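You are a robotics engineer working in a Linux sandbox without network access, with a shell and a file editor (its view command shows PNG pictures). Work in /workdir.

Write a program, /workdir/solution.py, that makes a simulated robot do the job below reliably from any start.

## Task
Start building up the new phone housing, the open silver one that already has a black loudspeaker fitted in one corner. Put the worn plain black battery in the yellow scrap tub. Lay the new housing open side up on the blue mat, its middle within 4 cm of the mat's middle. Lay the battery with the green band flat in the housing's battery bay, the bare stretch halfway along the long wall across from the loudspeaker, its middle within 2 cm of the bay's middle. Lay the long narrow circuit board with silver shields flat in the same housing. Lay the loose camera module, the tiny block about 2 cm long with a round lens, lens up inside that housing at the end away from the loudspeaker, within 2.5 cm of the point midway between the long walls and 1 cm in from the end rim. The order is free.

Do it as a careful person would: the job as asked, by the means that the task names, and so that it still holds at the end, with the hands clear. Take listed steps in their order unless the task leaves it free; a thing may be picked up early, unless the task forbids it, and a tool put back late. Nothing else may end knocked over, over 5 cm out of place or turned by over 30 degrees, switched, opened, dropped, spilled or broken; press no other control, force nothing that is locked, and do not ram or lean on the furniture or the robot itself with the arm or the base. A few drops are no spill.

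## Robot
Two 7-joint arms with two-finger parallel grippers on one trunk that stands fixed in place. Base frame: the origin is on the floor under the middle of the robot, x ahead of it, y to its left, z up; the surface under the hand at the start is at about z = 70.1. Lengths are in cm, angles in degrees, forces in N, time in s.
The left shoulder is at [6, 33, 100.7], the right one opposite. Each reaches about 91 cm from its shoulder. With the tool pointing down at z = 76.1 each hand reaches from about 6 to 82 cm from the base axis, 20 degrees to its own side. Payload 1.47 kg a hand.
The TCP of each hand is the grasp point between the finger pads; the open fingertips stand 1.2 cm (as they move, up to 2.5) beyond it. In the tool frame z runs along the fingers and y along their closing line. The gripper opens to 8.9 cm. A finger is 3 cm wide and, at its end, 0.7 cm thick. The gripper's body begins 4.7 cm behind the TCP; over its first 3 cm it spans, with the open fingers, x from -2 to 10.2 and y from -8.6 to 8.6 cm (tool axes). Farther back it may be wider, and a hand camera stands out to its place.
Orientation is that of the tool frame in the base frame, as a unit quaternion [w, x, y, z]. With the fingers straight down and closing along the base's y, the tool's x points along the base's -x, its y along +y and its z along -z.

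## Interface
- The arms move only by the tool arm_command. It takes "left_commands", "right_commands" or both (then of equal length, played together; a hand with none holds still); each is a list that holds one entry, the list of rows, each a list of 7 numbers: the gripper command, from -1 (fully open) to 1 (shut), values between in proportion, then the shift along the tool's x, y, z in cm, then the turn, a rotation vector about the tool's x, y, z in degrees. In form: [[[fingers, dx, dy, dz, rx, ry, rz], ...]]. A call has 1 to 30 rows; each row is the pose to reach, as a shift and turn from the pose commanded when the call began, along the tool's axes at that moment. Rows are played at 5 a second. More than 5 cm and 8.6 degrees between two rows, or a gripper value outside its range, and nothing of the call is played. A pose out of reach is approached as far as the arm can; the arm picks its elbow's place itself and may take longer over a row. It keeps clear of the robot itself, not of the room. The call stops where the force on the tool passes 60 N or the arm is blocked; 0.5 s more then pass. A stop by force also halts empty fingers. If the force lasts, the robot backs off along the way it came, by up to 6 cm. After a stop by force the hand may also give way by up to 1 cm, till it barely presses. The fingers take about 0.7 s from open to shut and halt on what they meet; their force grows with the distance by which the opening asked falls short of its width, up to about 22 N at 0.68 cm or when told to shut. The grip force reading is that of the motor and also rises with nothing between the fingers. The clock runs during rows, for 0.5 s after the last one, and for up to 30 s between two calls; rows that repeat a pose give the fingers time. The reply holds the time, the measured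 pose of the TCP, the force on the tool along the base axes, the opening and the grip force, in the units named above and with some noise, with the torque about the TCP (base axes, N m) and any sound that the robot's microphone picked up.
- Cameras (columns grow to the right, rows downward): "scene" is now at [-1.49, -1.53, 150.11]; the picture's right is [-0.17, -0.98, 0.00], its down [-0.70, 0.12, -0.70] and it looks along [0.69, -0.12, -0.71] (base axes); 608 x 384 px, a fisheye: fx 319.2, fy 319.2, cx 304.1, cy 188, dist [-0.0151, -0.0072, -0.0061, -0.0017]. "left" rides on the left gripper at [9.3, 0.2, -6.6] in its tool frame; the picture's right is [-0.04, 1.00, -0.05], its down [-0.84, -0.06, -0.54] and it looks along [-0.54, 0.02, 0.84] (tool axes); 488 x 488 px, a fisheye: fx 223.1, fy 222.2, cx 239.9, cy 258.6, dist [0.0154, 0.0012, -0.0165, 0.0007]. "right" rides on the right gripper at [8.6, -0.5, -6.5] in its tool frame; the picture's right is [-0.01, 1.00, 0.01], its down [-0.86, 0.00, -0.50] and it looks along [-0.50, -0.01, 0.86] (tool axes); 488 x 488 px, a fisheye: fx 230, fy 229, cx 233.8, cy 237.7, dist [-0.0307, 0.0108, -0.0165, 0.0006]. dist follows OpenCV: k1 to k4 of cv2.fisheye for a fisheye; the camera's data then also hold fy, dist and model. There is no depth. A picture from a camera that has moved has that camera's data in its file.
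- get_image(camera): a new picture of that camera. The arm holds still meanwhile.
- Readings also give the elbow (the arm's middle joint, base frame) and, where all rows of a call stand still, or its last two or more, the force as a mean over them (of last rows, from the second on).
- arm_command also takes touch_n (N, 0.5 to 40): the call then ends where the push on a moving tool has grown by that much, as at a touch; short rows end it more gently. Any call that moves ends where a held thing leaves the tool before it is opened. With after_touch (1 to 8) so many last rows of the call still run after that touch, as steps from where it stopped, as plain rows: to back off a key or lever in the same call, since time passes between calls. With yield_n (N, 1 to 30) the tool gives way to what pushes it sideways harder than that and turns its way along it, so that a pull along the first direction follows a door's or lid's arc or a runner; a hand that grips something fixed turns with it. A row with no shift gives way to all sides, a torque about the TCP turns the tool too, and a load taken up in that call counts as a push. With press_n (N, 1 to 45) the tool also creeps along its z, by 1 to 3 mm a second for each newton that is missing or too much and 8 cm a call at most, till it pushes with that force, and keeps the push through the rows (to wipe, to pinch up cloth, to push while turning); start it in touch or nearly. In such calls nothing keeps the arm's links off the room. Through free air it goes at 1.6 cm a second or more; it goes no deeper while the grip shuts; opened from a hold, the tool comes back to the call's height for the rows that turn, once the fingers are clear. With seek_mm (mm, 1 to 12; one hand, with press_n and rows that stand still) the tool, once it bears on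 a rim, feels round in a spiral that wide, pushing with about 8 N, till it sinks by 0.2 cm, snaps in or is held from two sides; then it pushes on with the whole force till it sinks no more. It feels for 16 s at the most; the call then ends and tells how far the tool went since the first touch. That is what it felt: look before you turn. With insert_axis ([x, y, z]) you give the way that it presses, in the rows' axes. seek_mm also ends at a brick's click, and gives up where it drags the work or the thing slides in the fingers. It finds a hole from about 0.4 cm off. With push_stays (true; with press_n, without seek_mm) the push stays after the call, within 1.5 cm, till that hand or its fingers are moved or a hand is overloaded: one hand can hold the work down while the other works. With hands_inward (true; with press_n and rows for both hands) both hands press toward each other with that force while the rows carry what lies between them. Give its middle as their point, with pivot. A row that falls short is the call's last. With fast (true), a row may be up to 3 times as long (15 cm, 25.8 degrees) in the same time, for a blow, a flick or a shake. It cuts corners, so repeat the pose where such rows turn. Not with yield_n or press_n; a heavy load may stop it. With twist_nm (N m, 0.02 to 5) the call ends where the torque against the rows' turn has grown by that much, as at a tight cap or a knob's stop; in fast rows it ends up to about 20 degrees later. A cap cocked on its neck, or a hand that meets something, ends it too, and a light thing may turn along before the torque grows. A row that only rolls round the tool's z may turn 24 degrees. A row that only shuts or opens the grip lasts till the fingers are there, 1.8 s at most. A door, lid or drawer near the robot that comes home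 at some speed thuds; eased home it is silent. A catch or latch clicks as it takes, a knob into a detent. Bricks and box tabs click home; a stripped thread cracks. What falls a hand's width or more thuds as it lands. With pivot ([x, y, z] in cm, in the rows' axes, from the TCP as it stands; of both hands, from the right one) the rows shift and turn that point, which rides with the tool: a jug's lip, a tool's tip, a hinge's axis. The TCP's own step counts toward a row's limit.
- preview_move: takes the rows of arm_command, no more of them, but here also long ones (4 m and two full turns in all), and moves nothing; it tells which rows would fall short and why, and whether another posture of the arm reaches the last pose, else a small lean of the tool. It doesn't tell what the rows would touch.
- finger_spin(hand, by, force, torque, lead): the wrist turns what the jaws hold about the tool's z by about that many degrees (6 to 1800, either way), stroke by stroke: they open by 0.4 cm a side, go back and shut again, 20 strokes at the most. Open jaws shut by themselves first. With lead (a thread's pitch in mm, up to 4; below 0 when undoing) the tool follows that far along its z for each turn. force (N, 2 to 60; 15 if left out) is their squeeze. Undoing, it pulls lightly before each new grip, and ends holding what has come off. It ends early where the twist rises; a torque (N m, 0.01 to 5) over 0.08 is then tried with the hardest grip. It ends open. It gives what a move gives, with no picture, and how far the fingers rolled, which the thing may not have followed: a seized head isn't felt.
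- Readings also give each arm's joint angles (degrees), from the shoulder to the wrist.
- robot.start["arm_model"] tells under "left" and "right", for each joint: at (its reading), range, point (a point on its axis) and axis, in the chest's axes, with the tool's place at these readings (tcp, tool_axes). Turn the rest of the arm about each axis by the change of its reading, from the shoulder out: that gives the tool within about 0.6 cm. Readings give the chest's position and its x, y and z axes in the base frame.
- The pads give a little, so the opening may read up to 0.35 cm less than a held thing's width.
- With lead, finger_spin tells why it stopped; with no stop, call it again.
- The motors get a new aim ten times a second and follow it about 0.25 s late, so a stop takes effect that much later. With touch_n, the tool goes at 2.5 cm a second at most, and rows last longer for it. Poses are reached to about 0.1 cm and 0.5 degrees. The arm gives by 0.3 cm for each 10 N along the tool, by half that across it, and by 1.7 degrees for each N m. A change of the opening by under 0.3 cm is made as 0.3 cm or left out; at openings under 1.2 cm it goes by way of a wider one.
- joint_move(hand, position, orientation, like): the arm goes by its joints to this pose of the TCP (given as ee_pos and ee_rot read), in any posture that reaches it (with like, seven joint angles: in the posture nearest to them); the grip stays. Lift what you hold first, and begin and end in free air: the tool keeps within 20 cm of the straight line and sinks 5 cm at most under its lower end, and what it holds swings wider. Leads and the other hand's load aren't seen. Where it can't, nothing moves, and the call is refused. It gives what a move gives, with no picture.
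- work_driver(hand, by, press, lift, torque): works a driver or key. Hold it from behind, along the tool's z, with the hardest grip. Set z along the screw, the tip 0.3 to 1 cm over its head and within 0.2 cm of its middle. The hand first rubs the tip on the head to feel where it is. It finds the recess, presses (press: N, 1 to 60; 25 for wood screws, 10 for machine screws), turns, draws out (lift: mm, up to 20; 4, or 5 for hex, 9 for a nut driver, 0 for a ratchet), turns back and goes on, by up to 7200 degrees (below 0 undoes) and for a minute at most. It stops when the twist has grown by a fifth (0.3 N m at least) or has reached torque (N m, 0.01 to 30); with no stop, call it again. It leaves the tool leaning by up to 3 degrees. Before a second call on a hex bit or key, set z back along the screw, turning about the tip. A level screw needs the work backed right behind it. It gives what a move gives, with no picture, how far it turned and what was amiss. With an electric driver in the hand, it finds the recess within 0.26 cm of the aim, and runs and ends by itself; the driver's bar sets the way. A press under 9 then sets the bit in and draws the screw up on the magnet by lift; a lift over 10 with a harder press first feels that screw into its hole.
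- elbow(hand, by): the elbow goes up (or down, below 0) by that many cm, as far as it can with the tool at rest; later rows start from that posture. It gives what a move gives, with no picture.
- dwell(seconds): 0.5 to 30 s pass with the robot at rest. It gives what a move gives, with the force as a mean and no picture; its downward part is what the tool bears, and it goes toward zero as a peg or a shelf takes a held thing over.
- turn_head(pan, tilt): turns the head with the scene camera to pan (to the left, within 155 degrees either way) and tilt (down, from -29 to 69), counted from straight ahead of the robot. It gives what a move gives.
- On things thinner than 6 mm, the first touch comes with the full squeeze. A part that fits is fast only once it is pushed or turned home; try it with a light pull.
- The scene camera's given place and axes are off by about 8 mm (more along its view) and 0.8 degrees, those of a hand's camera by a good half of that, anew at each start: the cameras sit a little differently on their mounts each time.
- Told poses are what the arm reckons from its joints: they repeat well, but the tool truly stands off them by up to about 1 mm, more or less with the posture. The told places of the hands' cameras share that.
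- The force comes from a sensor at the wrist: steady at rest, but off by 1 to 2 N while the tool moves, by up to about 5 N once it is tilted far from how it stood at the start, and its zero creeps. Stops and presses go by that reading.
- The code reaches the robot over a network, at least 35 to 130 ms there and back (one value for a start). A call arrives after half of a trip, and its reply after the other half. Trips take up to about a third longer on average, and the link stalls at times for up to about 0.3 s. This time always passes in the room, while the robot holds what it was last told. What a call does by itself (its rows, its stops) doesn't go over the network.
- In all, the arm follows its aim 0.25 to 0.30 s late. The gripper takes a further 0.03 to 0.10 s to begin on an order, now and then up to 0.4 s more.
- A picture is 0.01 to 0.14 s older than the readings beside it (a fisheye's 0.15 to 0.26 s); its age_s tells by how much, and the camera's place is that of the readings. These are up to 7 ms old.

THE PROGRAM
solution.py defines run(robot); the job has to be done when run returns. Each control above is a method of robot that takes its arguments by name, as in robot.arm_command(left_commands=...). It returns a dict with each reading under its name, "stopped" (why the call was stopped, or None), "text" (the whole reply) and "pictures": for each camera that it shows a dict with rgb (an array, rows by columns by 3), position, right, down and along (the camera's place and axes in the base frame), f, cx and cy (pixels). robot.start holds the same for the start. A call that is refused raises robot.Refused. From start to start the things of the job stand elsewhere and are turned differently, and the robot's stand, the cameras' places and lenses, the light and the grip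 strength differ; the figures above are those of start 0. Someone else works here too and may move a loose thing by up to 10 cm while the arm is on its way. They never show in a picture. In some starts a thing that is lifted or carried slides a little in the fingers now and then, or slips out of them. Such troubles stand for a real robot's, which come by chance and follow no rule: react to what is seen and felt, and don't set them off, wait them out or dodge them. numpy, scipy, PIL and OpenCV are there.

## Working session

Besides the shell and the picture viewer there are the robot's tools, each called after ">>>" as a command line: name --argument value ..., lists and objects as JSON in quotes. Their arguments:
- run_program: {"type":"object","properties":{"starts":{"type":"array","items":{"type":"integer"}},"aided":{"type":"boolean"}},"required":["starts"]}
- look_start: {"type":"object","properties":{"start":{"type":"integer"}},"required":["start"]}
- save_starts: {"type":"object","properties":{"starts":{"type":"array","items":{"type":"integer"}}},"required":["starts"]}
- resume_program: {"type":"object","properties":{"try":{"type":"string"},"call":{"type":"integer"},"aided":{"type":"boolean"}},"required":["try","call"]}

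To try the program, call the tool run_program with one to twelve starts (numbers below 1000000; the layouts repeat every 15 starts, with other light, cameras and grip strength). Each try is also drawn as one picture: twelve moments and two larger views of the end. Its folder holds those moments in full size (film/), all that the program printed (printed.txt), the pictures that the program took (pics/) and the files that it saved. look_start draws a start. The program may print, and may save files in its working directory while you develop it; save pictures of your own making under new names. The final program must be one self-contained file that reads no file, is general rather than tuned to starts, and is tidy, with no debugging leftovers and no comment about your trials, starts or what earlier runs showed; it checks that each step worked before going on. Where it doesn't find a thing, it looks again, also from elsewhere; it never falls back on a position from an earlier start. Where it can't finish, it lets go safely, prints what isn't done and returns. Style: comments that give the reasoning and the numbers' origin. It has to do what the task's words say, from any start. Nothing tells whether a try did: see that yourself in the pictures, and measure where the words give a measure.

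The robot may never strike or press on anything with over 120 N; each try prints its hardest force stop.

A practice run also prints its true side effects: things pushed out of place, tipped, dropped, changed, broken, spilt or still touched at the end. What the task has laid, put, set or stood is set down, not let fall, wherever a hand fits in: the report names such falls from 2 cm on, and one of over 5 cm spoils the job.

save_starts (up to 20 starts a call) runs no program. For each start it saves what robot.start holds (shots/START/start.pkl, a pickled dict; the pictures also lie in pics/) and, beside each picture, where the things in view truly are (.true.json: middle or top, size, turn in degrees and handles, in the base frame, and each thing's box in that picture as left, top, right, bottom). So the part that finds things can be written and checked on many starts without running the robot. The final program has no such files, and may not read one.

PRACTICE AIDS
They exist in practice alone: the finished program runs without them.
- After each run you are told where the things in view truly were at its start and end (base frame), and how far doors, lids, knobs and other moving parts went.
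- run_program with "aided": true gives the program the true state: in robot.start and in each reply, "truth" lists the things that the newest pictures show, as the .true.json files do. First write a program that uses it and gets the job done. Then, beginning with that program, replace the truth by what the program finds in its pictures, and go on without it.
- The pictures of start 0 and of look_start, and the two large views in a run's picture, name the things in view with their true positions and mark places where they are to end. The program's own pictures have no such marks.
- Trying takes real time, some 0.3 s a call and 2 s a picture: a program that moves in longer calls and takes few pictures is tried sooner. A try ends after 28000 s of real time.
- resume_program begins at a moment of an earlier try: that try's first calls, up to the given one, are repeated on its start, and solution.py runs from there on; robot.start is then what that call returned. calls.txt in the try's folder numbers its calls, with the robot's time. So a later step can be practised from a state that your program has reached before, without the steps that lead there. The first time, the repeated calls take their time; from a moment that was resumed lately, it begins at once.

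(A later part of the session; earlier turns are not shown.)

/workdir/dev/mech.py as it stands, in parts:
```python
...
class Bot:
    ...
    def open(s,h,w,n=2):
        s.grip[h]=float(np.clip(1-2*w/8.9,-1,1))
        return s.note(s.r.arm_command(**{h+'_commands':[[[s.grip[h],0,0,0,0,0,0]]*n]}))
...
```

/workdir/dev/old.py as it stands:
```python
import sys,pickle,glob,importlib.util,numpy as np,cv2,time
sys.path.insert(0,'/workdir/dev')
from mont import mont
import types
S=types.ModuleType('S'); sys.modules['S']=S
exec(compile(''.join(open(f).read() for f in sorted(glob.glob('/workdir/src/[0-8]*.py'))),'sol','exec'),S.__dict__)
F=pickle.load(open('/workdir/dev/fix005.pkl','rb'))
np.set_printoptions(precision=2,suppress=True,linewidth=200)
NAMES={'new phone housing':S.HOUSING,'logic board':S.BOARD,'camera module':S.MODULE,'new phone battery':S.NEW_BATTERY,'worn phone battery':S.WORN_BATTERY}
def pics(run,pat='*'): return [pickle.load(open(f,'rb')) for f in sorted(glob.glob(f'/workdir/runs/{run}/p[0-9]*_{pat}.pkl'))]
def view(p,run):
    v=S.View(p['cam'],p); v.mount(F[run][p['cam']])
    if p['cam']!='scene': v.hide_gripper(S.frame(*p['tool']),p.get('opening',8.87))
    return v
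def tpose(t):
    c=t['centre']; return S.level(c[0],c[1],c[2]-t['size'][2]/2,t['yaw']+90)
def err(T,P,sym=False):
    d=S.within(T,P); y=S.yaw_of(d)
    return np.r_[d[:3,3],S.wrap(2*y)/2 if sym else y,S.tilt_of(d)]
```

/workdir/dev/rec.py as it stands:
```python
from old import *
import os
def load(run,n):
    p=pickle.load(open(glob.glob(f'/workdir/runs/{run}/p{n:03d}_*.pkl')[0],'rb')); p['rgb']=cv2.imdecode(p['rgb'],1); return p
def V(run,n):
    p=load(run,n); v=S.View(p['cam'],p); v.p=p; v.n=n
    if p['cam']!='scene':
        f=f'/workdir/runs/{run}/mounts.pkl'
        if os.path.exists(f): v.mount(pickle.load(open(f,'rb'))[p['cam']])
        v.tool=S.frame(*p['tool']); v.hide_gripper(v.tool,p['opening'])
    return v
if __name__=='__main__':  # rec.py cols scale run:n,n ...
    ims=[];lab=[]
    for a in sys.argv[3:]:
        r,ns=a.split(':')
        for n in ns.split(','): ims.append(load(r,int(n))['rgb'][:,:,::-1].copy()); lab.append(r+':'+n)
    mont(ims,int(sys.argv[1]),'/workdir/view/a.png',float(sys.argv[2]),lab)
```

```bash
cd /workdir/dev && python3 rec.py 3 1.0 009_start1:38,39,41,45,51,58 && grep -v '  \. \|out of reach' ../runs/009_start1/log.txt | cut -c1-190 | head -150
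```

```text
  7  13.5 = find_mat [v?] 70.10 -> [<49.56 11.35 70.10 y-0.8 t0.0> 30.86 45.70] (0.0s) 
 11  27.4 = feel left <49.56 11.35 74.12 y-0.8 t0.0> -> -1.51 (0.0s) 
 11  27.4 > survey  0
 57  95.1 = calibrate [v1 v2 v3 v4 v5 ..] <58.56 11.22 70.09 y-0.8 t0.0> fn 69.84 -> {left:[ 0.17  0.31 -0.45 -0.29 -0.1   0.45] right:[ 0.29  0.5  -0.68  0.01 -0.05  0.28]} (9.3s) 
 57  95.1 = find_mat [v1 v2 v3 v4 v5 ..] 70.09 -> [<46.38 11.88 70.09 y-0.0 t0.0> 30.75 45.25] (0.2s) 
 57  95.1 > settle  worn battery
 61 110.9 = find_tubs [v?] <65.00 0.00 69.84 y0.0 t0.0> 130 -> [[<70.11 -29.75 69.84 y50.2 t0.0> 14.98 11.87]] (0.0s) 
 68 118.8 = find_tubs [v14 v15] <70.11 -29.75 69.84 y50.2 t0.0> 40 -> [[<68.22 -29.31 69.84 y-129.8 t0.0> 14.00 8.00]] (0.0s) 
 74 123.6 = find_tubs [v16 v17] <68.22 -29.31 69.84 y-129.8 t0.0> 40 -> [[<68.26 -29.26 69.84 y50.2 t0.0> 14.00 8.00]] (0.0s) 
 81 131.6    fit worn battery [v18 v19] 4 -> [0.94 <49.30 0.19 69.97 y-9.6 t0.0>] moved 0.13 ERR [ 0.09  0.03 -0.18] yaw -0.6 truetilt 0
 81 131.6    fit worn battery [v18 v19] 6 -> [0.94 <49.31 0.18 70.00 y-9.7 t2.7>] moved 0.01 ERR [ 0.09  0.03 -0.15] yaw -0.7 truetilt 0
 81 131.6 = locate  worn battery -> <49.30 0.19 69.97 y-9.6 t0.0> (1.8s) ERR [ 0.09  0.03 -0.18] yaw -0.6 truetilt 0
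 81 131.6 = lies_right  worn battery <49.30 0.19 69.97 y-9.6 t0.0> -> False (0.0s) 
 81 131.6 = plan  worn battery <49.30 0.19 69.97 y-9.6 t0.0> [<68.26 -29.26 69.99 y50.2 t0.0> <68.26 -29.26 69.99 y-129.8 t0.0>] [G(0,0,0,4.2) G(-2,0,0,4.2) G(2,0,0,4.2)] -> [right G(0,0,0,4
 81 131.6 > pick  right worn battery <49.30 0.19 69.97 y-9.6 t0.0> G(0,0,0,4.2) <0.00 0.00 2.38 y0.0 t0.0>
 84 138.1 = feel right <49.30 0.19 74.19 y-9.6 t0.0> -> -0.03 (0.0s) 
 86 139.2    fit worn battery [v20] 3 -> [0.92 <49.28 0.18 69.97 y-9.5 t0.0>] moved 0.03 ERR [ 0.12  0.04 -0.18] yaw -0.5 truetilt 0
 87 142.5 = feel right <49.30 0.19 72.19 y-9.6 t0.0> -> 0.10 (0.0s) 
 89 144.7 > carry  <68.26 -29.26 69.99 y50.2 t0.0> 75.24
 91 149.4    ! stopped in row 12 (right hand): the held thing left the tool; the commanded pose is now the measured one
 91 149.4 PRINT Trying again: the worn battery slipped out of the fingers
 98 156.2 = find_tubs [v21 v22] <68.26 -29.26 69.84 y50.2 t0.0> 40 -> [[<68.22 -29.31 69.84 y-129.8 t0.0> 14.00 8.00]] (0.0s) 
104 161.1    fit worn battery [v23 v24] 4 -> [0.94 <59.69 -16.04 69.60 y-156.9 t0.0>] moved 0.10 ERR [ 0.08 -0.1  -0.25] yaw 0.1 truetilt 0
104 161.1    fit worn battery [v23 v24] 6 -> [0.93 <59.69 -16.04 69.61 y-156.8 t0.9>] moved 0.00 ERR [ 0.08 -0.1  -0.24] yaw 0.2 truetilt 0
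104 161.1 = locate  worn battery -> <59.69 -16.04 69.60 y-156.9 t0.0> (0.4s) ERR [ 0.08 -0.1  -0.25] yaw 0.1 truetilt 0
104 161.1 = lies_right  worn battery <59.69 -16.04 69.60 y-156.9 t0.0> -> False (0.0s) 
104 161.1 = plan  worn battery <59.69 -16.04 69.60 y-156.9 t0.0> [<68.22 -29.31 69.99 y-129.8 t0.0> <68.22 -29.31 69.99 y50.2 t0.0>] [G(0,0,0,4.2) G(-2,0,0,4.2) G(2,0,0,4.2)] -> [right G(0,0
104 161.1 > pick  right worn battery <59.69 -16.04 69.60 y-156.9 t0.0> G(0,0,0,4.2) <0.00 0.00 2.38 y180.0 t0.0>
106 166.8 = feel right <59.69 -16.04 73.82 y23.1 t0.0> -> -0.02 (0.0s) 
108 167.9    fit worn battery [v25] 3 -> [0.95 <59.62 -16.07 69.60 y-156.9 t0.0>] moved 0.08 ERR [ 0.15 -0.09 -0.25] yaw 0.1 truetilt 0
110 172.1 = feel right <59.69 -16.04 71.82 y23.1 t0.0> -> 0.23 (0.0s) 
112 174.4 > carry  <68.22 -29.31 69.99 y-129.8 t0.0> 75.24
113 176.3    ! stopped in row 6 (right hand): the held thing left the tool; the commanded pose is now the measured one
113 176.3 PRINT Trying again: the worn battery slipped out of the fingers
121 182.9 = find_tubs [v26 v27] <68.22 -29.31 69.84 y-129.8 t0.0> 40 -> [[<68.26 -29.26 69.84 y50.2 t0.0> 14.00 8.00]] (0.0s) 
128 189.6    fit worn battery [v28 v29] 4 -> [0.90 <59.85 -16.30 69.61 y19.0 t0.0>] moved 0.15 ERR [ 0.01 -0.11 -0.24] yaw 0.0 truetilt 0
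128 189.6    fit worn battery [v28 v29] 6 -> [0.90 <59.85 -16.30 69.62 y19.0 t2.5>] moved 0.01 ERR [ 0.02 -0.11 -0.23] yaw 0.0 truetilt 0
128 189.6 = locate  worn battery -> <59.85 -16.30 69.61 y19.0 t0.0> (0.4s) ERR [ 0.01 -0.11 -0.24] yaw 0.0 truetilt 0
128 189.6 = lies_right  worn battery <59.85 -16.30 69.61 y19.0 t0.0> -> False (0.0s) 
128 189.6 = plan  worn battery <59.85 -16.30 69.61 y19.0 t0.0> [<68.26 -29.26 69.99 y50.2 t0.0> <68.26 -29.26 69.99 y-129.8 t0.0>] [G(0,0,0,4.2) G(-2,0,0,4.2) G(2,0,0,4.2)] -> [right G(0,0,0
128 189.6 > pick  right worn battery <59.85 -16.30 69.61 y19.0 t0.0> G(0,0,0,4.2) <0.00 0.00 2.38 y0.0 t0.0>
130 194.7 = feel right <59.85 -16.30 73.84 y19.0 t0.0> -> -0.04 (0.0s) 
132 195.8    fit worn battery [v30] 3 -> [0.92 <59.73 -16.35 69.61 y19.1 t0.0>] moved 0.13 ERR [ 0.14 -0.11 -0.24] yaw 0.1 truetilt 0
134 199.9 = feel right <59.85 -16.30 71.84 y19.0 t0.0> -> 0.22 (0.0s) 
136 202.2 > carry  <68.26 -29.26 69.99 y50.2 t0.0> 75.24
140 207.5    inhand v31 0.89 change <-0.10 0.00 -0.15 y0.0 t0.7> ERR [ 0.05 -0.03 -0.2 ] yaw -0.1 truetilt 0 | nominal ERR [-0.05 -0.03 -0.05] yaw -0.1 truetilt 0
140 207.5 = still_there  worn battery v31 -> True (0.0s) 
140 207.5 > carry  <68.26 -29.26 75.24 y50.2 t0.0> 75.24
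142 209.5 > lower  <68.26 -29.26 70.99 y50.2 t0.0> 0.80 0
143 212.4 = feel right <68.26 -29.26 73.37 y50.2 t0.0> 0 -> 0.07 (0.0s) 
152 221.3 = find_tubs [v32 v33] <68.26 -29.26 69.84 y50.2 t0.0> 40 -> [[<68.28 -29.35 69.84 y-130.7 t0.0> 14.06 8.01]] (0.0s) 
152 221.3    fit worn battery [v32 v33] 4 -> [0.97 <68.37 -29.36 70.07 y49.8 t0.0>] moved 0.18 ERR [-0.01 -0.05 -0.18] yaw -0.2 truetilt 0
152 221.3    fit worn battery [v32 v33] 6 -> [0.97 <68.37 -29.37 70.07 y49.8 t0.7>] moved 0.01 ERR [-0.   -0.04 -0.18] yaw -0.2 truetilt 0
152 221.3 = locate  worn battery -> <68.37 -29.36 70.07 y49.8 t0.0> (0.3s) ERR [-0.01 -0.05 -0.18] yaw -0.2 truetilt 0
152 221.3 = lies_right  worn battery <68.37 -29.36 70.07 y49.8 t0.0> -> True (0.0s) 
152 221.3 > settle  new housing
160 234.7    fit new housing [v34 v35] 4 -> [0.68 <39.40 28.49 72.78 y12.6 t0.0>] moved 0.22 ERR [-0.1   0.01 -0.17] yaw 0.6 truetilt 1
160 234.7    fit new housing [v34 v35] 6 -> [0.69 <39.41 28.50 72.79 y12.7 t1.9>] moved 0.01 ERR [-0.09  0.02 -0.16] yaw 0.7 truetilt 1
160 234.7 = locate  new housing -> <39.41 28.50 72.79 y12.7 t1.9> (4.5s) ERR [-0.09  0.02 -0.16] yaw 0.7 truetilt 1
160 234.7 = lies_right  new housing <39.41 28.50 72.79 y12.7 t1.9> -> False (0.0s) 
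164 239.5 = plan  new housing <39.41 28.50 72.79 y12.7 t1.9> [<46.38 11.88 70.09 y90.0 t0.0> <46.38 11.88 70.09 y75.0 t0.0> <46.38 11.88 70.09 y105.0 t0.0> <45.38 11.88 70.09 y90.0 t0.0> <45
164 239.5 > pick  left new housing <39.41 28.50 72.79 y12.7 t1.9> G(-0.5,0,0,7.8) <-0.50 0.00 1.61 y0.0 t0.0>
167 244.3 = feel left <38.91 28.50 75.98 y12.7 t1.9> -> 0.05 (0.0s) 
169 245.4    fit new housing [v37] 3 -> [0.53 <39.33 28.43 72.79 y12.7 t1.9>] moved 0.10 ERR [-0.18 -0.03 -0.16] yaw 0.7 truetilt 1
171 249.5 = feel left <38.92 28.43 73.98 y12.7 t1.9> -> 0.39 (0.0s) 
173 251.9 > carry  <46.38 11.88 70.09 y75.0 t0.0> 73.59
176 257.2 = feel left <46.25 11.39 72.80 y75.0 t0.0> -> 0.03 (0.0s) 
178 258.3    inhand v38 0.33 change <0.50 0.00 -0.02 y0.0 t2.0> ERR [0.53 0.01 0.18] yaw 0.2 truetilt 3 | nominal ERR [0.03 0.01 0.19] yaw 0.2 truetilt 3
178 258.3 > carry  <46.38 11.88 71.19 y75.0 t0.0> 71.19
180 260.9 > lower  <46.38 11.88 70.09 y75.0 t0.0> 1.06
182 264.3 = feel left <46.25 11.39 71.70 y75.0 t0.0> 0.30 -> 0.39 (0.0s) 
191 275.0    fit new housing [v39 v40] 4 -> [0.61 <46.27 11.99 70.02 y74.5 t0.0>] moved 0.07 ERR [ 0.06  0.15 -0.03] yaw -0.5 truetilt 0
191 275.0    fit new housing [v39 v40] 6 -> [0.61 <46.29 12.04 70.03 y74.4 t1.1>] moved 0.04 ERR [ 0.1   0.15 -0.02] yaw -0.6 truetilt 0
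191 275.0 = locate  new housing -> <46.29 12.04 70.03 y74.4 t1.1> (1.1s) ERR [ 0.1   0.15 -0.02] yaw -0.6 truetilt 0
191 275.0 = lies_right  new housing <46.29 12.04 70.03 y74.4 t1.1> -> True (0.0s) 
191 275.0 > settle  camera module
191 275.0    fit new housing [v39 v40] 4 -> [0.61 <46.27 11.99 70.02 y74.5 t0.0>] moved 0.04 ERR [ 0.06  0.15 -0.03] yaw -0.5 truetilt 0
191 275.0    fit new housing [v39 v40] 6 -> [0.61 <46.29 12.04 70.03 y74.4 t1.1>] moved 0.04 ERR [ 0.1   0.15 -0.02] yaw -0.6 truetilt 0
191 275.0 = locate  new housing -> <46.29 12.04 70.03 y74.4 t1.1> (1.0s) ERR [ 0.1   0.15 -0.02] yaw -0.6 truetilt 0
191 275.0 = lies_right  new housing <46.29 12.04 70.03 y74.4 t1.1> -> True (0.0s) 
198 287.2    fit camera module [v41 v42] 4 -> [0.73 <58.72 20.15 70.01 y10.6 t0.0>] moved 0.05 ERR [-0.08  0.05 -0.14] yaw 5.6 truetilt 0
198 287.2 = locate  camera module -> <58.72 20.15 70.01 y10.6 t0.0> (4.6s) ERR [-0.08  0.05 -0.14] yaw 5.6 truetilt 0
198 287.2 = lies_right camera module False local <11.14 -9.80 0.08 y-63.8 t1.1> true <11.13 -9.86 0.10 y-70.0 t0.0> 0
201 290.5 = plan  camera module <58.72 20.15 70.01 y10.6 t0.0> [<47.67 16.84 70.00 y164.5 t1.1> <47.67 16.84 70.00 y-15.5 t1.1>] [G(-0.46,0,0,0.92) G(-1.3,0,0,0.92) G(0.4,0,0,0.92)] -> [left
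201 290.5 > pick  left camera module <58.72 20.15 70.01 y10.6 t0.0> G(-0.46,0,0,0.92) <-0.46 0.00 2.50 y0.0 t0.0>
204 296.6 = feel left <58.26 20.06 74.53 y10.6 t0.0> -> 0.08 (0.0s) 
206 297.7    fit camera module [v44] 3 -> [0.89 <58.65 20.08 70.01 y4.4 t0.0>] moved 0.10 ERR [-0.15 -0.01 -0.14] yaw -0.6 truetilt 0
207 300.9 = feel left <58.26 20.06 72.53 y10.6 t0.0> -> 0.09 (0.0s) 
209 303.4 > carry  <47.67 16.84 70.00 y-15.5 t1.1> 71.25
213 307.4    fit new housing [v45] 3 -> [0.53 <46.20 11.97 70.03 y75.2 t1.1>] moved 0.11 ERR [ 0.01  0.21 -0.02] yaw 0.2 truetilt 0
213 307.4 = still_there  camera module v45 -> True (0.1s) 
213 307.4 > carry  <47.67 16.84 71.10 y-15.5 t1.1> 71.10
215 309.3 > lower  <47.67 16.84 70.00 y-15.5 t1.1> 1.06
217 312.5 = feel left <47.22 17.01 72.50 y-15.5 t1.1> 0.30 -> 0.38 (0.0s) 
226 321.0    fit new housing [v46 v47] 4 -> [0.62 <46.27 12.01 70.00 y74.6 t0.0>] moved 0.03 ERR [ 0.07  0.15 -0.05] yaw -0.4 truetilt 0
226 321.0    fit new housing [v46 v47] 6 -> [0.62 <46.29 12.04 70.02 y74.5 t0.9>] moved 0.04 ERR [ 0.11  0.15 -0.03] yaw -0.5 truetilt 0
226 321.0 = locate  new housing -> <46.27 12.01 70.00 y74.6 t0.0> (1.1s) ERR [ 0.07  0.15 -0.05] yaw -0.4 truetilt 0
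226 321.0 = lies_right  new housing <46.27 12.01 70.00 y74.6 t0.0> -> True (0.0s) 
226 321.0    fit camera module [v46 v47] 4 -> [0.93 <47.67 16.81 70.11 y-16.4 t0.0>] moved 0.02 ERR [-0.03 -0.   -0.14] yaw -1.4 truetilt 0
226 321.0 = locate  camera module -> <47.67 16.81 70.11 y-16.4 t0.0> (0.4s) ERR [-0.03 -0.   -0.14] yaw -1.4 truetilt 0
226 321.0 = lies_right camera module True local <5.00 -0.07 0.11 y-91.0 t0.0> true <5.07 0.01 0.20 y-90.0 t0.0> 0
226 321.0 > settle  circuit board
226 321.0    fit new housing [v46 v47] 4 -> [0.61 <46.27 12.01 70.01 y74.6 t0.0>] moved 0.00 ERR [ 0.07  0.16 -0.04] yaw -0.4 truetilt 0
226 321.0    fit new housing [v46 v47] 6 -> [0.62 <46.29 12.04 70.02 y74.5 t0.9>] moved 0.04 ERR [ 0.11  0.15 -0.03] yaw -0.5 truetilt 0
226 321.0 = locate  new housing -> <46.27 12.01 70.01 y74.6 t0.0> (1.0s) ERR [ 0.07  0.16 -0.04] yaw -0.4 truetilt 0
226 321.0 = lies_right  new housing <46.27 12.01 70.01 y74.6 t0.0> -> True (0.0s) 
233 335.8    fit circuit board [v48 v49] 4 -> [0.77 <72.24 8.49 69.73 y-84.2 t0.0>] moved 0.05 ERR [ 0.01 -0.06 -0.12] yaw -0.2 truetilt 0
233 335.8    fit circuit board [v48 v49] 6 -> [0.77 <72.25 8.49 69.78 y-84.2 t4.2>] moved 0.01 ERR [ 0.   -0.05 -0.07] yaw -0.2 truetilt 0
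233 335.8 = locate  circuit board -> <72.24 8.49 69.73 y-84.2 t0.0> (6.5s) ERR [ 0.01 -0.06 -0.12] yaw -0.2 truetilt 0
233 335.8 = lies_right circuit board False local <3.50 -25.98 -0.28 y-158.8 t0.0> true <3.42 -25.90 -0.20 y-159.0 t0.0> 0
233 335.8 = plan  circuit board <72.24 8.49 69.73 y-84.2 t0.0> [<48.23 13.80 70.07 y74.6 t0.0>] [G(0.3,-0.87,0,1.75) G(-3.5,-0.87,0,1.75) G(1.7,-0.87,0,1.75)] -> [left G(0.3,-0.87,0,1.75) <0
233 335.8 > pick  left circuit board <72.24 8.49 69.73 y-84.2 t0.0> G(0.3,-0.87,0,1.75) <0.30 -0.87 2.52 y0.0 t0.0>
235 342.5 = feel left <71.41 8.10 74.23 y-84.2 t0.0> -> 0.09 (0.0s) 
237 343.7    fit circuit board [v50] 3 -> [0.84 <72.27 8.58 69.73 y-84.2 t0.0>] moved 0.10 ERR [-0.09 -0.02 -0.12] yaw -0.2 truetilt 0
239 348.2 = feel left <71.41 8.10 72.23 y-84.2 t0.0> -> 0.13 (0.0s) 
241 350.5 > carry  <48.23 13.80 70.07 y74.6 t0.0> 73.54
244 359.2 = feel left <49.15 13.86 73.69 y74.6 t0.0> -> -0.00 (0.0s) 
246 360.3    inhand v51 0.49 change <0.35 0.00 0.07 y0.0 t7.3> ERR [ 0.42 -0.    0.15] yaw -0.4 truetilt 0 | nominal ERR [0.07 0.   0.08] yaw -0.4 truetilt 0
246 360.3    fit new housing [v51] 3 -> [0.43 <46.34 11.68 70.01 y74.2 t0.0>] moved 0.33 ERR [-0.22 -0.   -0.04] yaw -0.8 truetilt 0
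246 360.3 = still_there  circuit board v51 -> True (0.1s) 
246 360.3 > carry  <48.23 13.80 71.17 y74.6 t0.0> 71.17
248 362.8 > lower  <48.23 13.80 70.07 y74.6 t0.0> 1.06
250 365.3 = feel left <48.98 13.23 72.49 y74.6 t7.3> 0.30 -> 0.82 (0.0s) 
259 376.3    fit new housing [v52 v53] 4 -> [0.57 <46.70 11.98 70.02 y71.8 t0.0>] moved 0.12 ERR [ 0.04  0.12 -0.03] yaw -0.2 truetilt 0
259 376.3    fit new housing [v52 v53] 6 -> [0.58 <46.73 12.01 70.04 y71.7 t1.1>] moved 0.04 ERR [ 0.08  0.1  -0.01] yaw -0.3 truetilt 0
259 376.3 = locate  new housing -> <46.73 12.01 70.04 y71.7 t1.1> (1.2s) ERR [ 0.08  0.1  -0.01] yaw -0.3 truetilt 0
259 376.3 = lies_right  new housing <46.73 12.01 70.04 y71.7 t1.1> -> True (0.0s) 
259 376.3    fit circuit board [v52 v53] 4 -> [0.36 <44.34 25.93 70.03 y9.3 t0.0>] moved 0.18 ERR [10.8   7.43 -0.32] yaw -64.7 truetilt 5
259 376.3    fit circuit board [v52 v53] 6 -> [0.35 <44.32 25.95 69.73 y5.5 t10.8>] moved 0.02 ERR [10.81  7.45 -0.62] yaw -68.5 truetilt 5
259 376.3    fit circuit board [v52 v53] 4 -> [0.35 <43.49 9.40 69.26 y-108.2 t0.0>] moved 0.38 ERR [-5.32  3.68 -1.09] yaw -2.2 truetilt 5
259 376.3    fit circuit board [v52 v53] 6 -> [0.34 <43.50 9.36 68.86 y-108.7 t6.1>] moved 0.04 ERR [-5.35  3.66 -1.49] yaw -2.7 truetilt 5
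259 376.3    fit circuit board [v52 v53] 4 -> [0.74 <48.45 13.50 70.30 y73.4 t0.0>] moved 0.16 ERR [-0.01  0.05 -0.05] yaw -0.6 truetilt 5
259 376.3    fit circuit board [v52 v53] 6 -> [0.78 <48.44 13.51 70.34 y73.3 t4.8>] moved 0.01 ERR [-0.01  0.06 -0.01] yaw -0.7 truetilt 5
259 376.3 = locate  circuit board -> <48.44 13.51 70.34 y73.3 t4.8> (1.3s) ERR [-0.01  0.06 -0.01] yaw -0.7 truetilt 5
259 376.3 = lies_right circuit board True local <1.96 -1.15 0.34 y1.7 t3.8> true <2.05 -1.12 0.30 y2.0 t0.0> 5
259 376.3 > settle  new battery
259 376.3    fit new housing [v52 v53] 4 -> [0.57 <46.70 11.98 70.02 y71.8 t0.0>] moved 0.14 ERR [ 0.04  0.12 -0.03] yaw -0.2 truetilt 0
259 376.3    fit new housing [v52 v53] 6 -> [0.58 <46.73 12.01 70.04 y71.7 t1.1>] moved 0.04 ERR [ 0.08  0.1  -0.01] yaw -0.3 truetilt 0
259 376.3 = locate  new housing -> <46.73 12.01 70.04 y71.7 t1.1> (1.1s) ERR [ 0.08  0.1  -0.01] yaw -0.3 truetilt 0
259 376.3 = lies_right  new housing <46.73 12.01 70.04 y71.7 t1.1> -> True (0.0s) 
267 391.1    fit new battery [v54 v55] 4 -> [0.91 <70.40 -15.73 69.65 y173.7 t0.0>] moved 0.03 ERR [-0.1   0.06 -0.2 ] yaw -0.3 truetilt 0
267 391.1    fit new battery [v54 v55] 6 -> [0.91 <70.38 -15.73 69.65 y173.7 t1.9>] moved 0.03 ERR [-0.13  0.06 -0.2 ] yaw -0.3 truetilt 0
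267 391.1 = locate  new battery -> <70.40 -15.73 69.65 y173.7 t0.0> (1.7s) ERR [-0.1   0.06 -0.2 ] yaw -0.3 truetilt 0
267 391.1 = lies_right new battery False local <-18.88 -31.21 -0.14 y102.0 t1.1> true <-19.02 -31.10 -0.20 y-78.0 t0.0> 0
267 391.1 = plan  new battery <70.40 -15.73 69.65 y173.7 t0.0> [<45.32 11.42 70.13 y71.7 t1.1> <45.32 11.42 70.13 y-108.3 t1.1>] [G(0,0,0,4.2) G(-2,0,0,4.2) G(2,0,0,4.2)] -> [right G(0,0,0,4
267 391.1 > pick  right new battery <70.40 -15.73 69.65 y173.7 t0.0> G(0,0,0,4.2) <0.00 0.00 2.38 y180.0 t0.0>
269 396.1 = feel right <70.40 -15.73 73.88 y-6.3 t0.0> -> -0.03 (0.0s) 
271 397.2    fit new battery [v56] 3 -> [0.89 <70.33 -15.73 69.65 y173.6 t0.0>] moved 0.08 ERR [-0.18  0.05 -0.2 ] yaw -0.4 truetilt 0
273 401.8 = feel right <70.40 -15.73 71.88 y-6.3 t0.0> -> 0.15 (0.0s) 
275 404.1 > carry  <45.32 11.42 70.13 y-108.3 t1.1> 73.54
```

View /workdir/view/a.png

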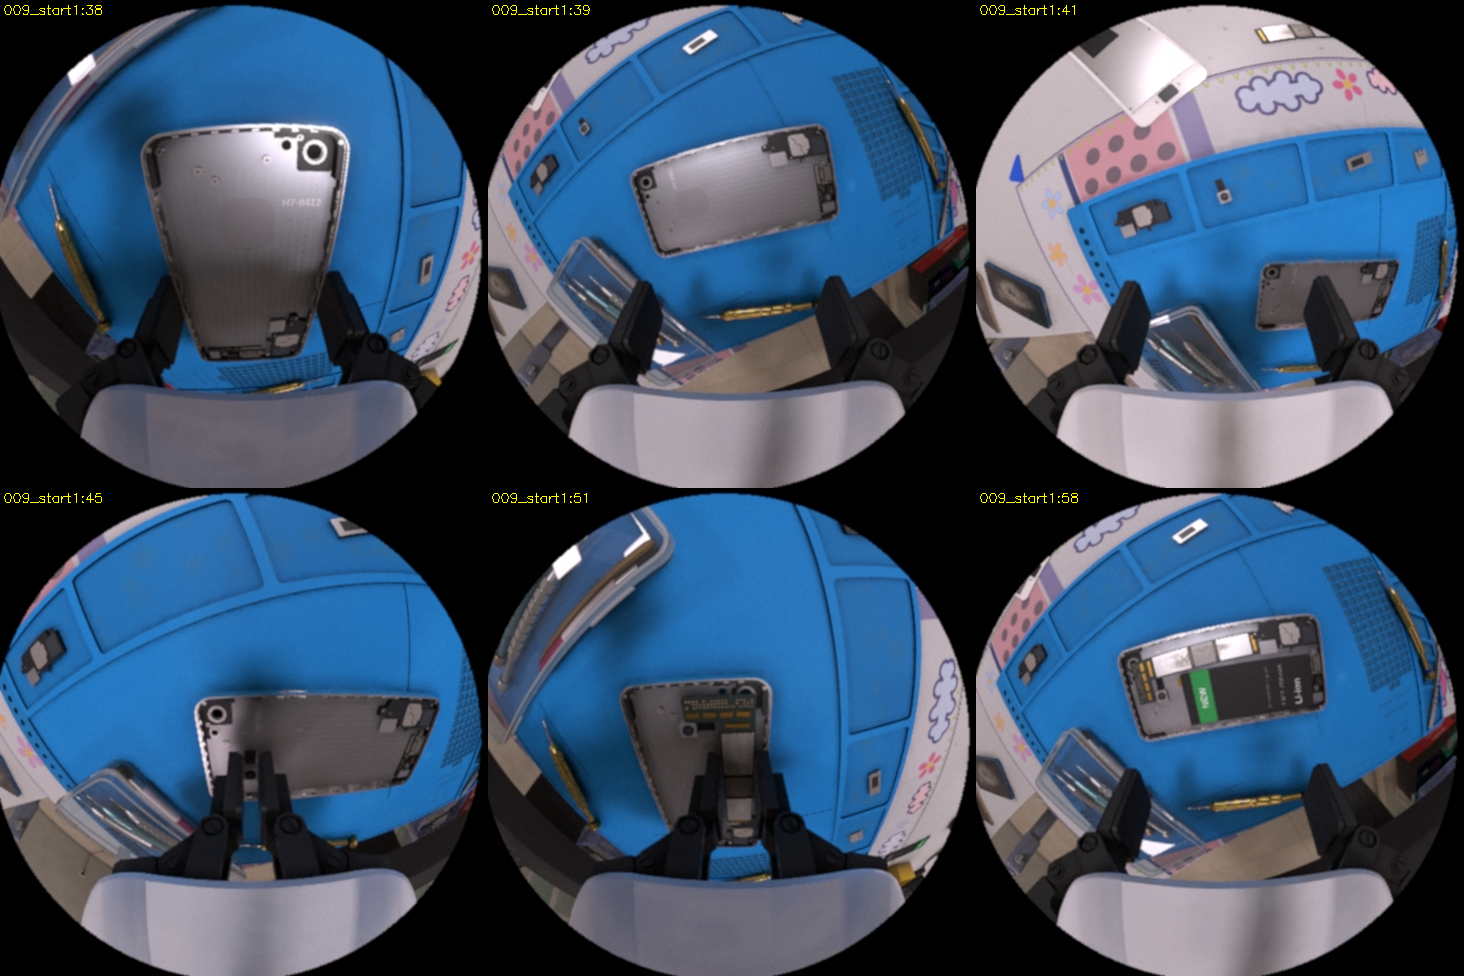

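```bash
cd /workdir/dev && grep -v 'out of reach' ../runs/009_start2/log.txt | awk '$1>=250 && $1<=490' | grep -v 'fit new housing\|new housing\|= plan\|lies_right' | grep -v '\. elbow' | awk '!/  \. /{print; next} {if (0) print}' | cut -c1-150 | head -90
```

```text
250 385.0    fit new battery [v51] 3 -> [0.94 <72.26 5.26 70.51 y170.8 t0.0>] moved 0.04 ERR [-0.04  0.05 -0.14] yaw -0.2 truetilt 0
252 389.5 = feel left <72.79 5.16 72.97 y-9.4 t10.0> -> 0.15 (0.0s) 
254 392.4 > carry  <46.55 10.84 70.83 y71.3 t0.0> 74.32
256 396.0    ! stopped in row 8 (left hand): the held thing left the tool; the commanded pose is now the measured one
256 396.0 PRINT Trying again: the new battery slipped out of the fingers
271 411.9    fit new battery [v54 v55] 4 -> [0.82 <61.95 8.23 71.00 y122.1 t0.0>] moved 0.17 ERR [-0.1  -0.11 -0.15] yaw -0.9 truetilt 3
271 411.9    fit new battery [v54 v55] 6 -> [0.83 <61.96 8.23 70.98 y122.1 t5.6>] moved 0.01 ERR [-0.11 -0.1  -0.17] yaw -0.9 truetilt 3
271 411.9 = locate  new battery -> <61.96 8.23 70.98 y122.1 t5.6> (0.4s) ERR [-0.11 -0.1  -0.17] yaw -0.9 truetilt 3
271 411.9 > pick  left new battery <61.96 8.23 70.98 y122.1 t5.6> G(0,0,0,4.2) <0.00 0.00 2.38 y180.0 t0.0>
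274 418.4 = feel left <61.60 8.03 75.18 y-57.9 t5.6> -> 0.02 (0.0s) 
276 419.5    fit new battery [v56] 3 -> [0.78 <61.99 8.24 70.98 y121.4 t5.6>] moved 0.03 ERR [-0.09 -0.07 -0.17] yaw -1.6 truetilt 3
278 423.4 = feel left <61.77 8.13 73.19 y-57.9 t5.6> -> 0.54 (0.0s) 
278 423.4 PRINT Trying again: a finger met something beside the new battery
293 439.5    fit new battery [v59 v60] 4 -> [0.85 <61.97 8.25 71.07 y122.3 t0.0>] moved 0.02 ERR [-0.11 -0.08 -0.08] yaw -0.7 truetilt 3
293 439.5    fit new battery [v59 v60] 6 -> [0.85 <61.98 8.24 71.05 y122.3 t2.4>] moved 0.01 ERR [-0.1  -0.08 -0.1 ] yaw -0.7 truetilt 3
293 439.5 = locate  new battery -> <61.97 8.25 71.07 y122.3 t0.0> (0.3s) ERR [-0.11 -0.08 -0.08] yaw -0.7 truetilt 3
293 439.5 > pick  left new battery <61.97 8.25 71.07 y122.3 t0.0> G(-2,0,0,4.2) <-2.00 0.00 2.38 y180.0 t0.0>
296 445.6 = feel left <63.04 6.56 75.29 y-57.7 t0.0> -> -0.05 (0.0s) 
298 446.7    fit new battery [v61] 3 -> [0.74 <62.07 8.16 71.07 y122.2 t0.0>] moved 0.13 ERR [ 0.02 -0.05 -0.08] yaw -0.8 truetilt 3
300 451.3 = feel left <63.04 6.56 73.29 y-57.7 t0.0> -> 0.15 (0.0s) 
303 455.3 PRINT Trying again: the fingers didn't close on the new battery
318 472.2    fit new battery [v64 v65] 4 -> [0.86 <62.99 8.97 70.94 y124.0 t0.0>] moved 0.12 ERR [-0.18 -0.13 -0.11] yaw -1.0 truetilt 5
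318 472.2    fit new battery [v64 v65] 6 -> [0.87 <63.02 8.94 70.92 y124.5 t3.3>] moved 0.05 ERR [-0.13 -0.12 -0.13] yaw -0.5 truetilt 5
318 472.2 = locate  new battery -> <62.99 8.97 70.94 y124.0 t0.0> (0.4s) ERR [-0.18 -0.13 -0.11] yaw -1.0 truetilt 5
318 472.2 > pick  left new battery <62.99 8.97 70.94 y124.0 t0.0> G(0,0,0,4.2) <0.00 0.00 2.38 y180.0 t0.0>
321 478.2 = feel left <62.99 8.97 75.17 y-56.0 t0.0> -> 0.03 (0.0s) 
323 479.3    fit new battery [v66] 3 -> [0.76 <63.06 8.95 70.94 y124.0 t0.0>] moved 0.08 ERR [-0.12 -0.08 -0.11] yaw -1.0 truetilt 5
325 483.8 = feel left <62.99 8.97 73.17 y-56.0 t0.0> -> 0.29 (0.0s) 
328 487.6 PRINT Trying again: the fingers didn't close on the new battery
343 503.8    fit new battery [v69 v70] 4 -> [0.87 <64.13 9.64 70.85 y123.3 t0.0>] moved 0.09 ERR [-0.13 -0.12 -0.1 ] yaw -0.7 truetilt 4
343 503.8    fit new battery [v69 v70] 6 -> [0.87 <64.15 9.62 70.81 y123.6 t4.7>] moved 0.03 ERR [-0.1  -0.12 -0.14] yaw -0.4 truetilt 4
343 503.8 = locate  new battery -> <64.15 9.62 70.81 y123.6 t4.7> (0.4s) ERR [-0.1  -0.12 -0.14] yaw -0.4 truetilt 4
343 503.8 > pick  left new battery <64.15 9.62 70.81 y123.6 t4.7> G(0,0,0,4.2) <0.00 0.00 2.38 y180.0 t0.0>
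346 510.3 = feel left <63.94 9.34 75.02 y-56.4 t4.7> -> 0.02 (0.0s) 
348 511.4    fit new battery [v71] 3 -> [0.80 <64.15 9.65 70.81 y122.9 t4.7>] moved 0.03 ERR [-0.12 -0.09 -0.14] yaw -1.1 truetilt 4
350 515.2 = feel left <64.04 9.47 73.02 y-56.4 t4.7> -> 0.59 (0.0s) 
350 515.2 PRINT Trying again: a finger met something beside the new battery
365 531.5    fit new battery [v74 v75] 4 -> [0.88 <64.15 9.65 70.83 y123.5 t0.0>] moved 0.03 ERR [-0.13 -0.1  -0.12] yaw -0.5 truetilt 4
365 531.5    fit new battery [v74 v75] 6 -> [0.88 <64.15 9.62 70.78 y123.7 t4.4>] moved 0.03 ERR [-0.1  -0.11 -0.17] yaw -0.3 truetilt 4
365 531.5 = locate  new battery -> <64.15 9.65 70.83 y123.5 t0.0> (0.4s) ERR [-0.13 -0.1  -0.12] yaw -0.5 truetilt 4
365 531.5 > pick  left new battery <64.15 9.65 70.83 y123.5 t0.0> G(-2,0,0,4.2) <-2.00 0.00 2.38 y180.0 t0.0>
368 537.6 = feel left <65.25 7.99 75.05 y-56.5 t0.0> -> 0.05 (0.0s) 
370 538.8    fit new battery [v76] 3 -> [0.73 <64.18 9.65 70.83 y123.3 t0.0>] moved 0.03 ERR [-0.11 -0.07 -0.12] yaw -0.7 truetilt 4
372 543.1 = feel left <65.25 7.99 73.05 y-56.5 t0.0> -> 0.28 (0.0s) 
375 546.9 PRINT Trying again: the fingers didn't close on the new battery
390 564.9    fit new battery [v79 v80] 4 -> [0.86 <64.90 10.32 70.83 y126.5 t0.0>] moved 0.08 ERR [-0.08 -0.06 -0.12] yaw -0.5 truetilt 4
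390 564.9    fit new battery [v79 v80] 6 -> [0.86 <64.92 10.30 70.80 y126.7 t4.3>] moved 0.03 ERR [-0.05 -0.06 -0.15] yaw -0.3 truetilt 4
390 564.9 = locate  new battery -> <64.90 10.32 70.83 y126.5 t0.0> (0.4s) ERR [-0.08 -0.06 -0.12] yaw -0.5 truetilt 4
390 564.9 > pick  left new battery <64.90 10.32 70.83 y126.5 t0.0> G(0,0,0,4.2) <0.00 0.00 2.38 y180.0 t0.0>
393 571.3 = feel left <64.90 10.32 75.06 y-53.5 t0.0> -> 0.05 (0.0s) 
395 572.4    fit new battery [v81] 3 -> [0.74 <64.95 10.34 70.83 y126.8 t0.0>] moved 0.05 ERR [-0.06 -0.02 -0.12] yaw -0.2 truetilt 4
397 576.8 = feel left <64.90 10.32 73.06 y-53.5 t0.0> -> 0.27 (0.0s) 
400 580.6 PRINT Trying again: the fingers didn't close on the new battery
415 597.7    fit new battery [v84 v85] 4 -> [0.88 <65.91 11.11 70.83 y124.1 t0.0>] moved 0.19 ERR [-0.12 -0.15 -0.12] yaw -0.9 truetilt 3
415 597.7    fit new battery [v84 v85] 6 -> [0.88 <65.92 11.10 70.80 y124.2 t4.1>] moved 0.01 ERR [-0.11 -0.15 -0.15] yaw -0.8 truetilt 3
415 597.7 = locate  new battery -> <65.91 11.11 70.83 y124.1 t0.0> (0.4s) ERR [-0.12 -0.15 -0.12] yaw -0.9 truetilt 3
415 597.7 > pick  left new battery <65.91 11.11 70.83 y124.1 t0.0> G(0,0,0,4.2) <0.00 0.00 2.38 y180.0 t0.0>
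418 604.1 = feel left <65.91 11.11 75.06 y-55.9 t0.0> -> -0.03 (0.0s) 
420 605.2    fit new battery [v86] 3 -> [0.79 <65.96 11.12 70.83 y124.4 t0.0>] moved 0.05 ERR [-0.1  -0.1  -0.12] yaw -0.6 truetilt 3
422 609.5 = feel left <65.91 11.11 73.06 y-55.9 t0.0> -> 0.25 (0.0s) 
425 613.5 PRINT Trying again: the fingers didn't close on the new battery
440 629.5    fit new battery [v89 v90] 4 -> [0.86 <66.52 11.53 70.76 y124.6 t0.0>] moved 0.01 ERR [-0.07 -0.05 -0.09] yaw -0.4 truetilt 3
440 629.5    fit new battery [v89 v90] 6 -> [0.87 <66.53 11.51 70.74 y124.8 t2.4>] moved 0.02 ERR [-0.05 -0.05 -0.11] yaw -0.2 truetilt 3
440 629.5 = locate  new battery -> <66.52 11.53 70.76 y124.6 t0.0> (0.4s) ERR [-0.07 -0.05 -0.09] yaw -0.4 truetilt 3
440 629.5 > pick  left new battery <66.52 11.53 70.76 y124.6 t0.0> G(0,0,0,4.2) <0.00 0.00 2.38 y180.0 t0.0>
443 635.9 = feel left <66.52 11.53 74.99 y-55.4 t0.0> -> 0.02 (0.0s) 
445 637.0    fit new battery [v91] 3 -> [0.77 <66.55 11.58 70.76 y124.7 t0.0>] moved 0.06 ERR [-0.1   0.   -0.09] yaw -0.3 truetilt 3
446 640.4 = feel left <66.52 11.53 72.99 y-55.4 t0.0> -> -0.13 (0.0s) 
448 642.7 > carry  <46.55 10.83 70.82 y71.2 t0.0> 74.32
451 649.1    ! stopped in row 7 (left hand): the held thing left the tool; the commanded pose is now the measured one
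451 649.1 = feel left <46.55 10.83 74.30 y-108.8 t0.0> -> -0.05 (0.0s) 
451 649.1 PRINT Trying again: the new battery slipped out of the fingers
461 662.2 > survey  3
```

```bash
cd /workdir/dev && python3 - <<'E'
import json,glob,collections,numpy as np
d=collections.defaultdict(set)
for f in glob.glob('/workdir/shots/*/**/*.true.json',recursive=True):
    j=json.load(open(f))
    L=j if isinstance(j,list) else j.get('things',j)
    for t in L:
        if 'size' in t: d[t['name']].add(tuple(t['size']))
for k,v in d.items():
    a=np.array(list(v)); print(k,len(v),a.min(0),a.max(0))
E
```

```text
worn phone battery 1 [ 4.2 10.   0.3] [ 4.2 10.   0.3]
scrap tub 13 [ 7.3 12.4] [ 8.3 14.2]
new phone housing 1 [ 7.8 15.8  0.7] [ 7.8 15.8  0.7]
blue silicone mat 1 [45.5 30.   0.5] [45.5 30.   0.5]
new phone battery 1 [ 4.2 10.   0.3] [ 4.2 10.   0.3]
new housing battery bay 1 [ 4.6 10.8] [ 4.6 10.8]
logic board 1 [ 3.5 10.   0.3] [ 3.5 10.   0.3]
new housing bracket seat 1 [3.  2.6] [3.  2.6]
cracked loudspeaker 1 [2.5 4.6 0.4] [2.5 4.6 0.4]
new charging board 1 [4.4 1.3 0.4] [4.4 1.3 0.4]
brass screwdriver with a blue ring 1 [ 1.   1.  11.6] [ 1.   1.  11.6]
curved tweezers 1 [12.   1.6  0.4] [12.   1.6  0.4]
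faceted silver screwdriver 1 [ 1.1  1.1 11.6] [ 1.1  1.1 11.6]
camera module 9 [0.8 1.7 0.5] [1.  2.  0.6]
clear tool case 1 [ 9.8 17.6  1.9] [ 9.8 17.6  1.9]
small red and white brush 1 [0.8 0.8 9.3] [0.8 0.8 9.3]
new loudspeaker 1 [2.5 4.6 0.4] [2.5 4.6 0.4]
cable bracket 1 [2.5 1.9 0.2] [2.5 1.9 0.2]
vibration motor 3 [2.6 0.9 0.3] [2.9 1.  0.3]
bamboo probe stick 1 [0.5 0.5 9.5] [0.5 0.5 9.5]
yellow scrap tub 3 [ 8.  12.9  4.2] [ 8.7 13.6  4.8]
alcohol damper pot 1 [5.2 5.2 3. ] [5.2 5.2 3. ]
teal screwdriver 1 [ 1.1  1.1 11.6] [ 1.1  1.1 11.6]
brass screwdriver with a black ring 1 [ 1.   1.  11.6] [ 1.   1.  11.6]
pale green cable tie 1 [ 0.6  0.5 18. ] [ 0.6  0.5 18. ]
```

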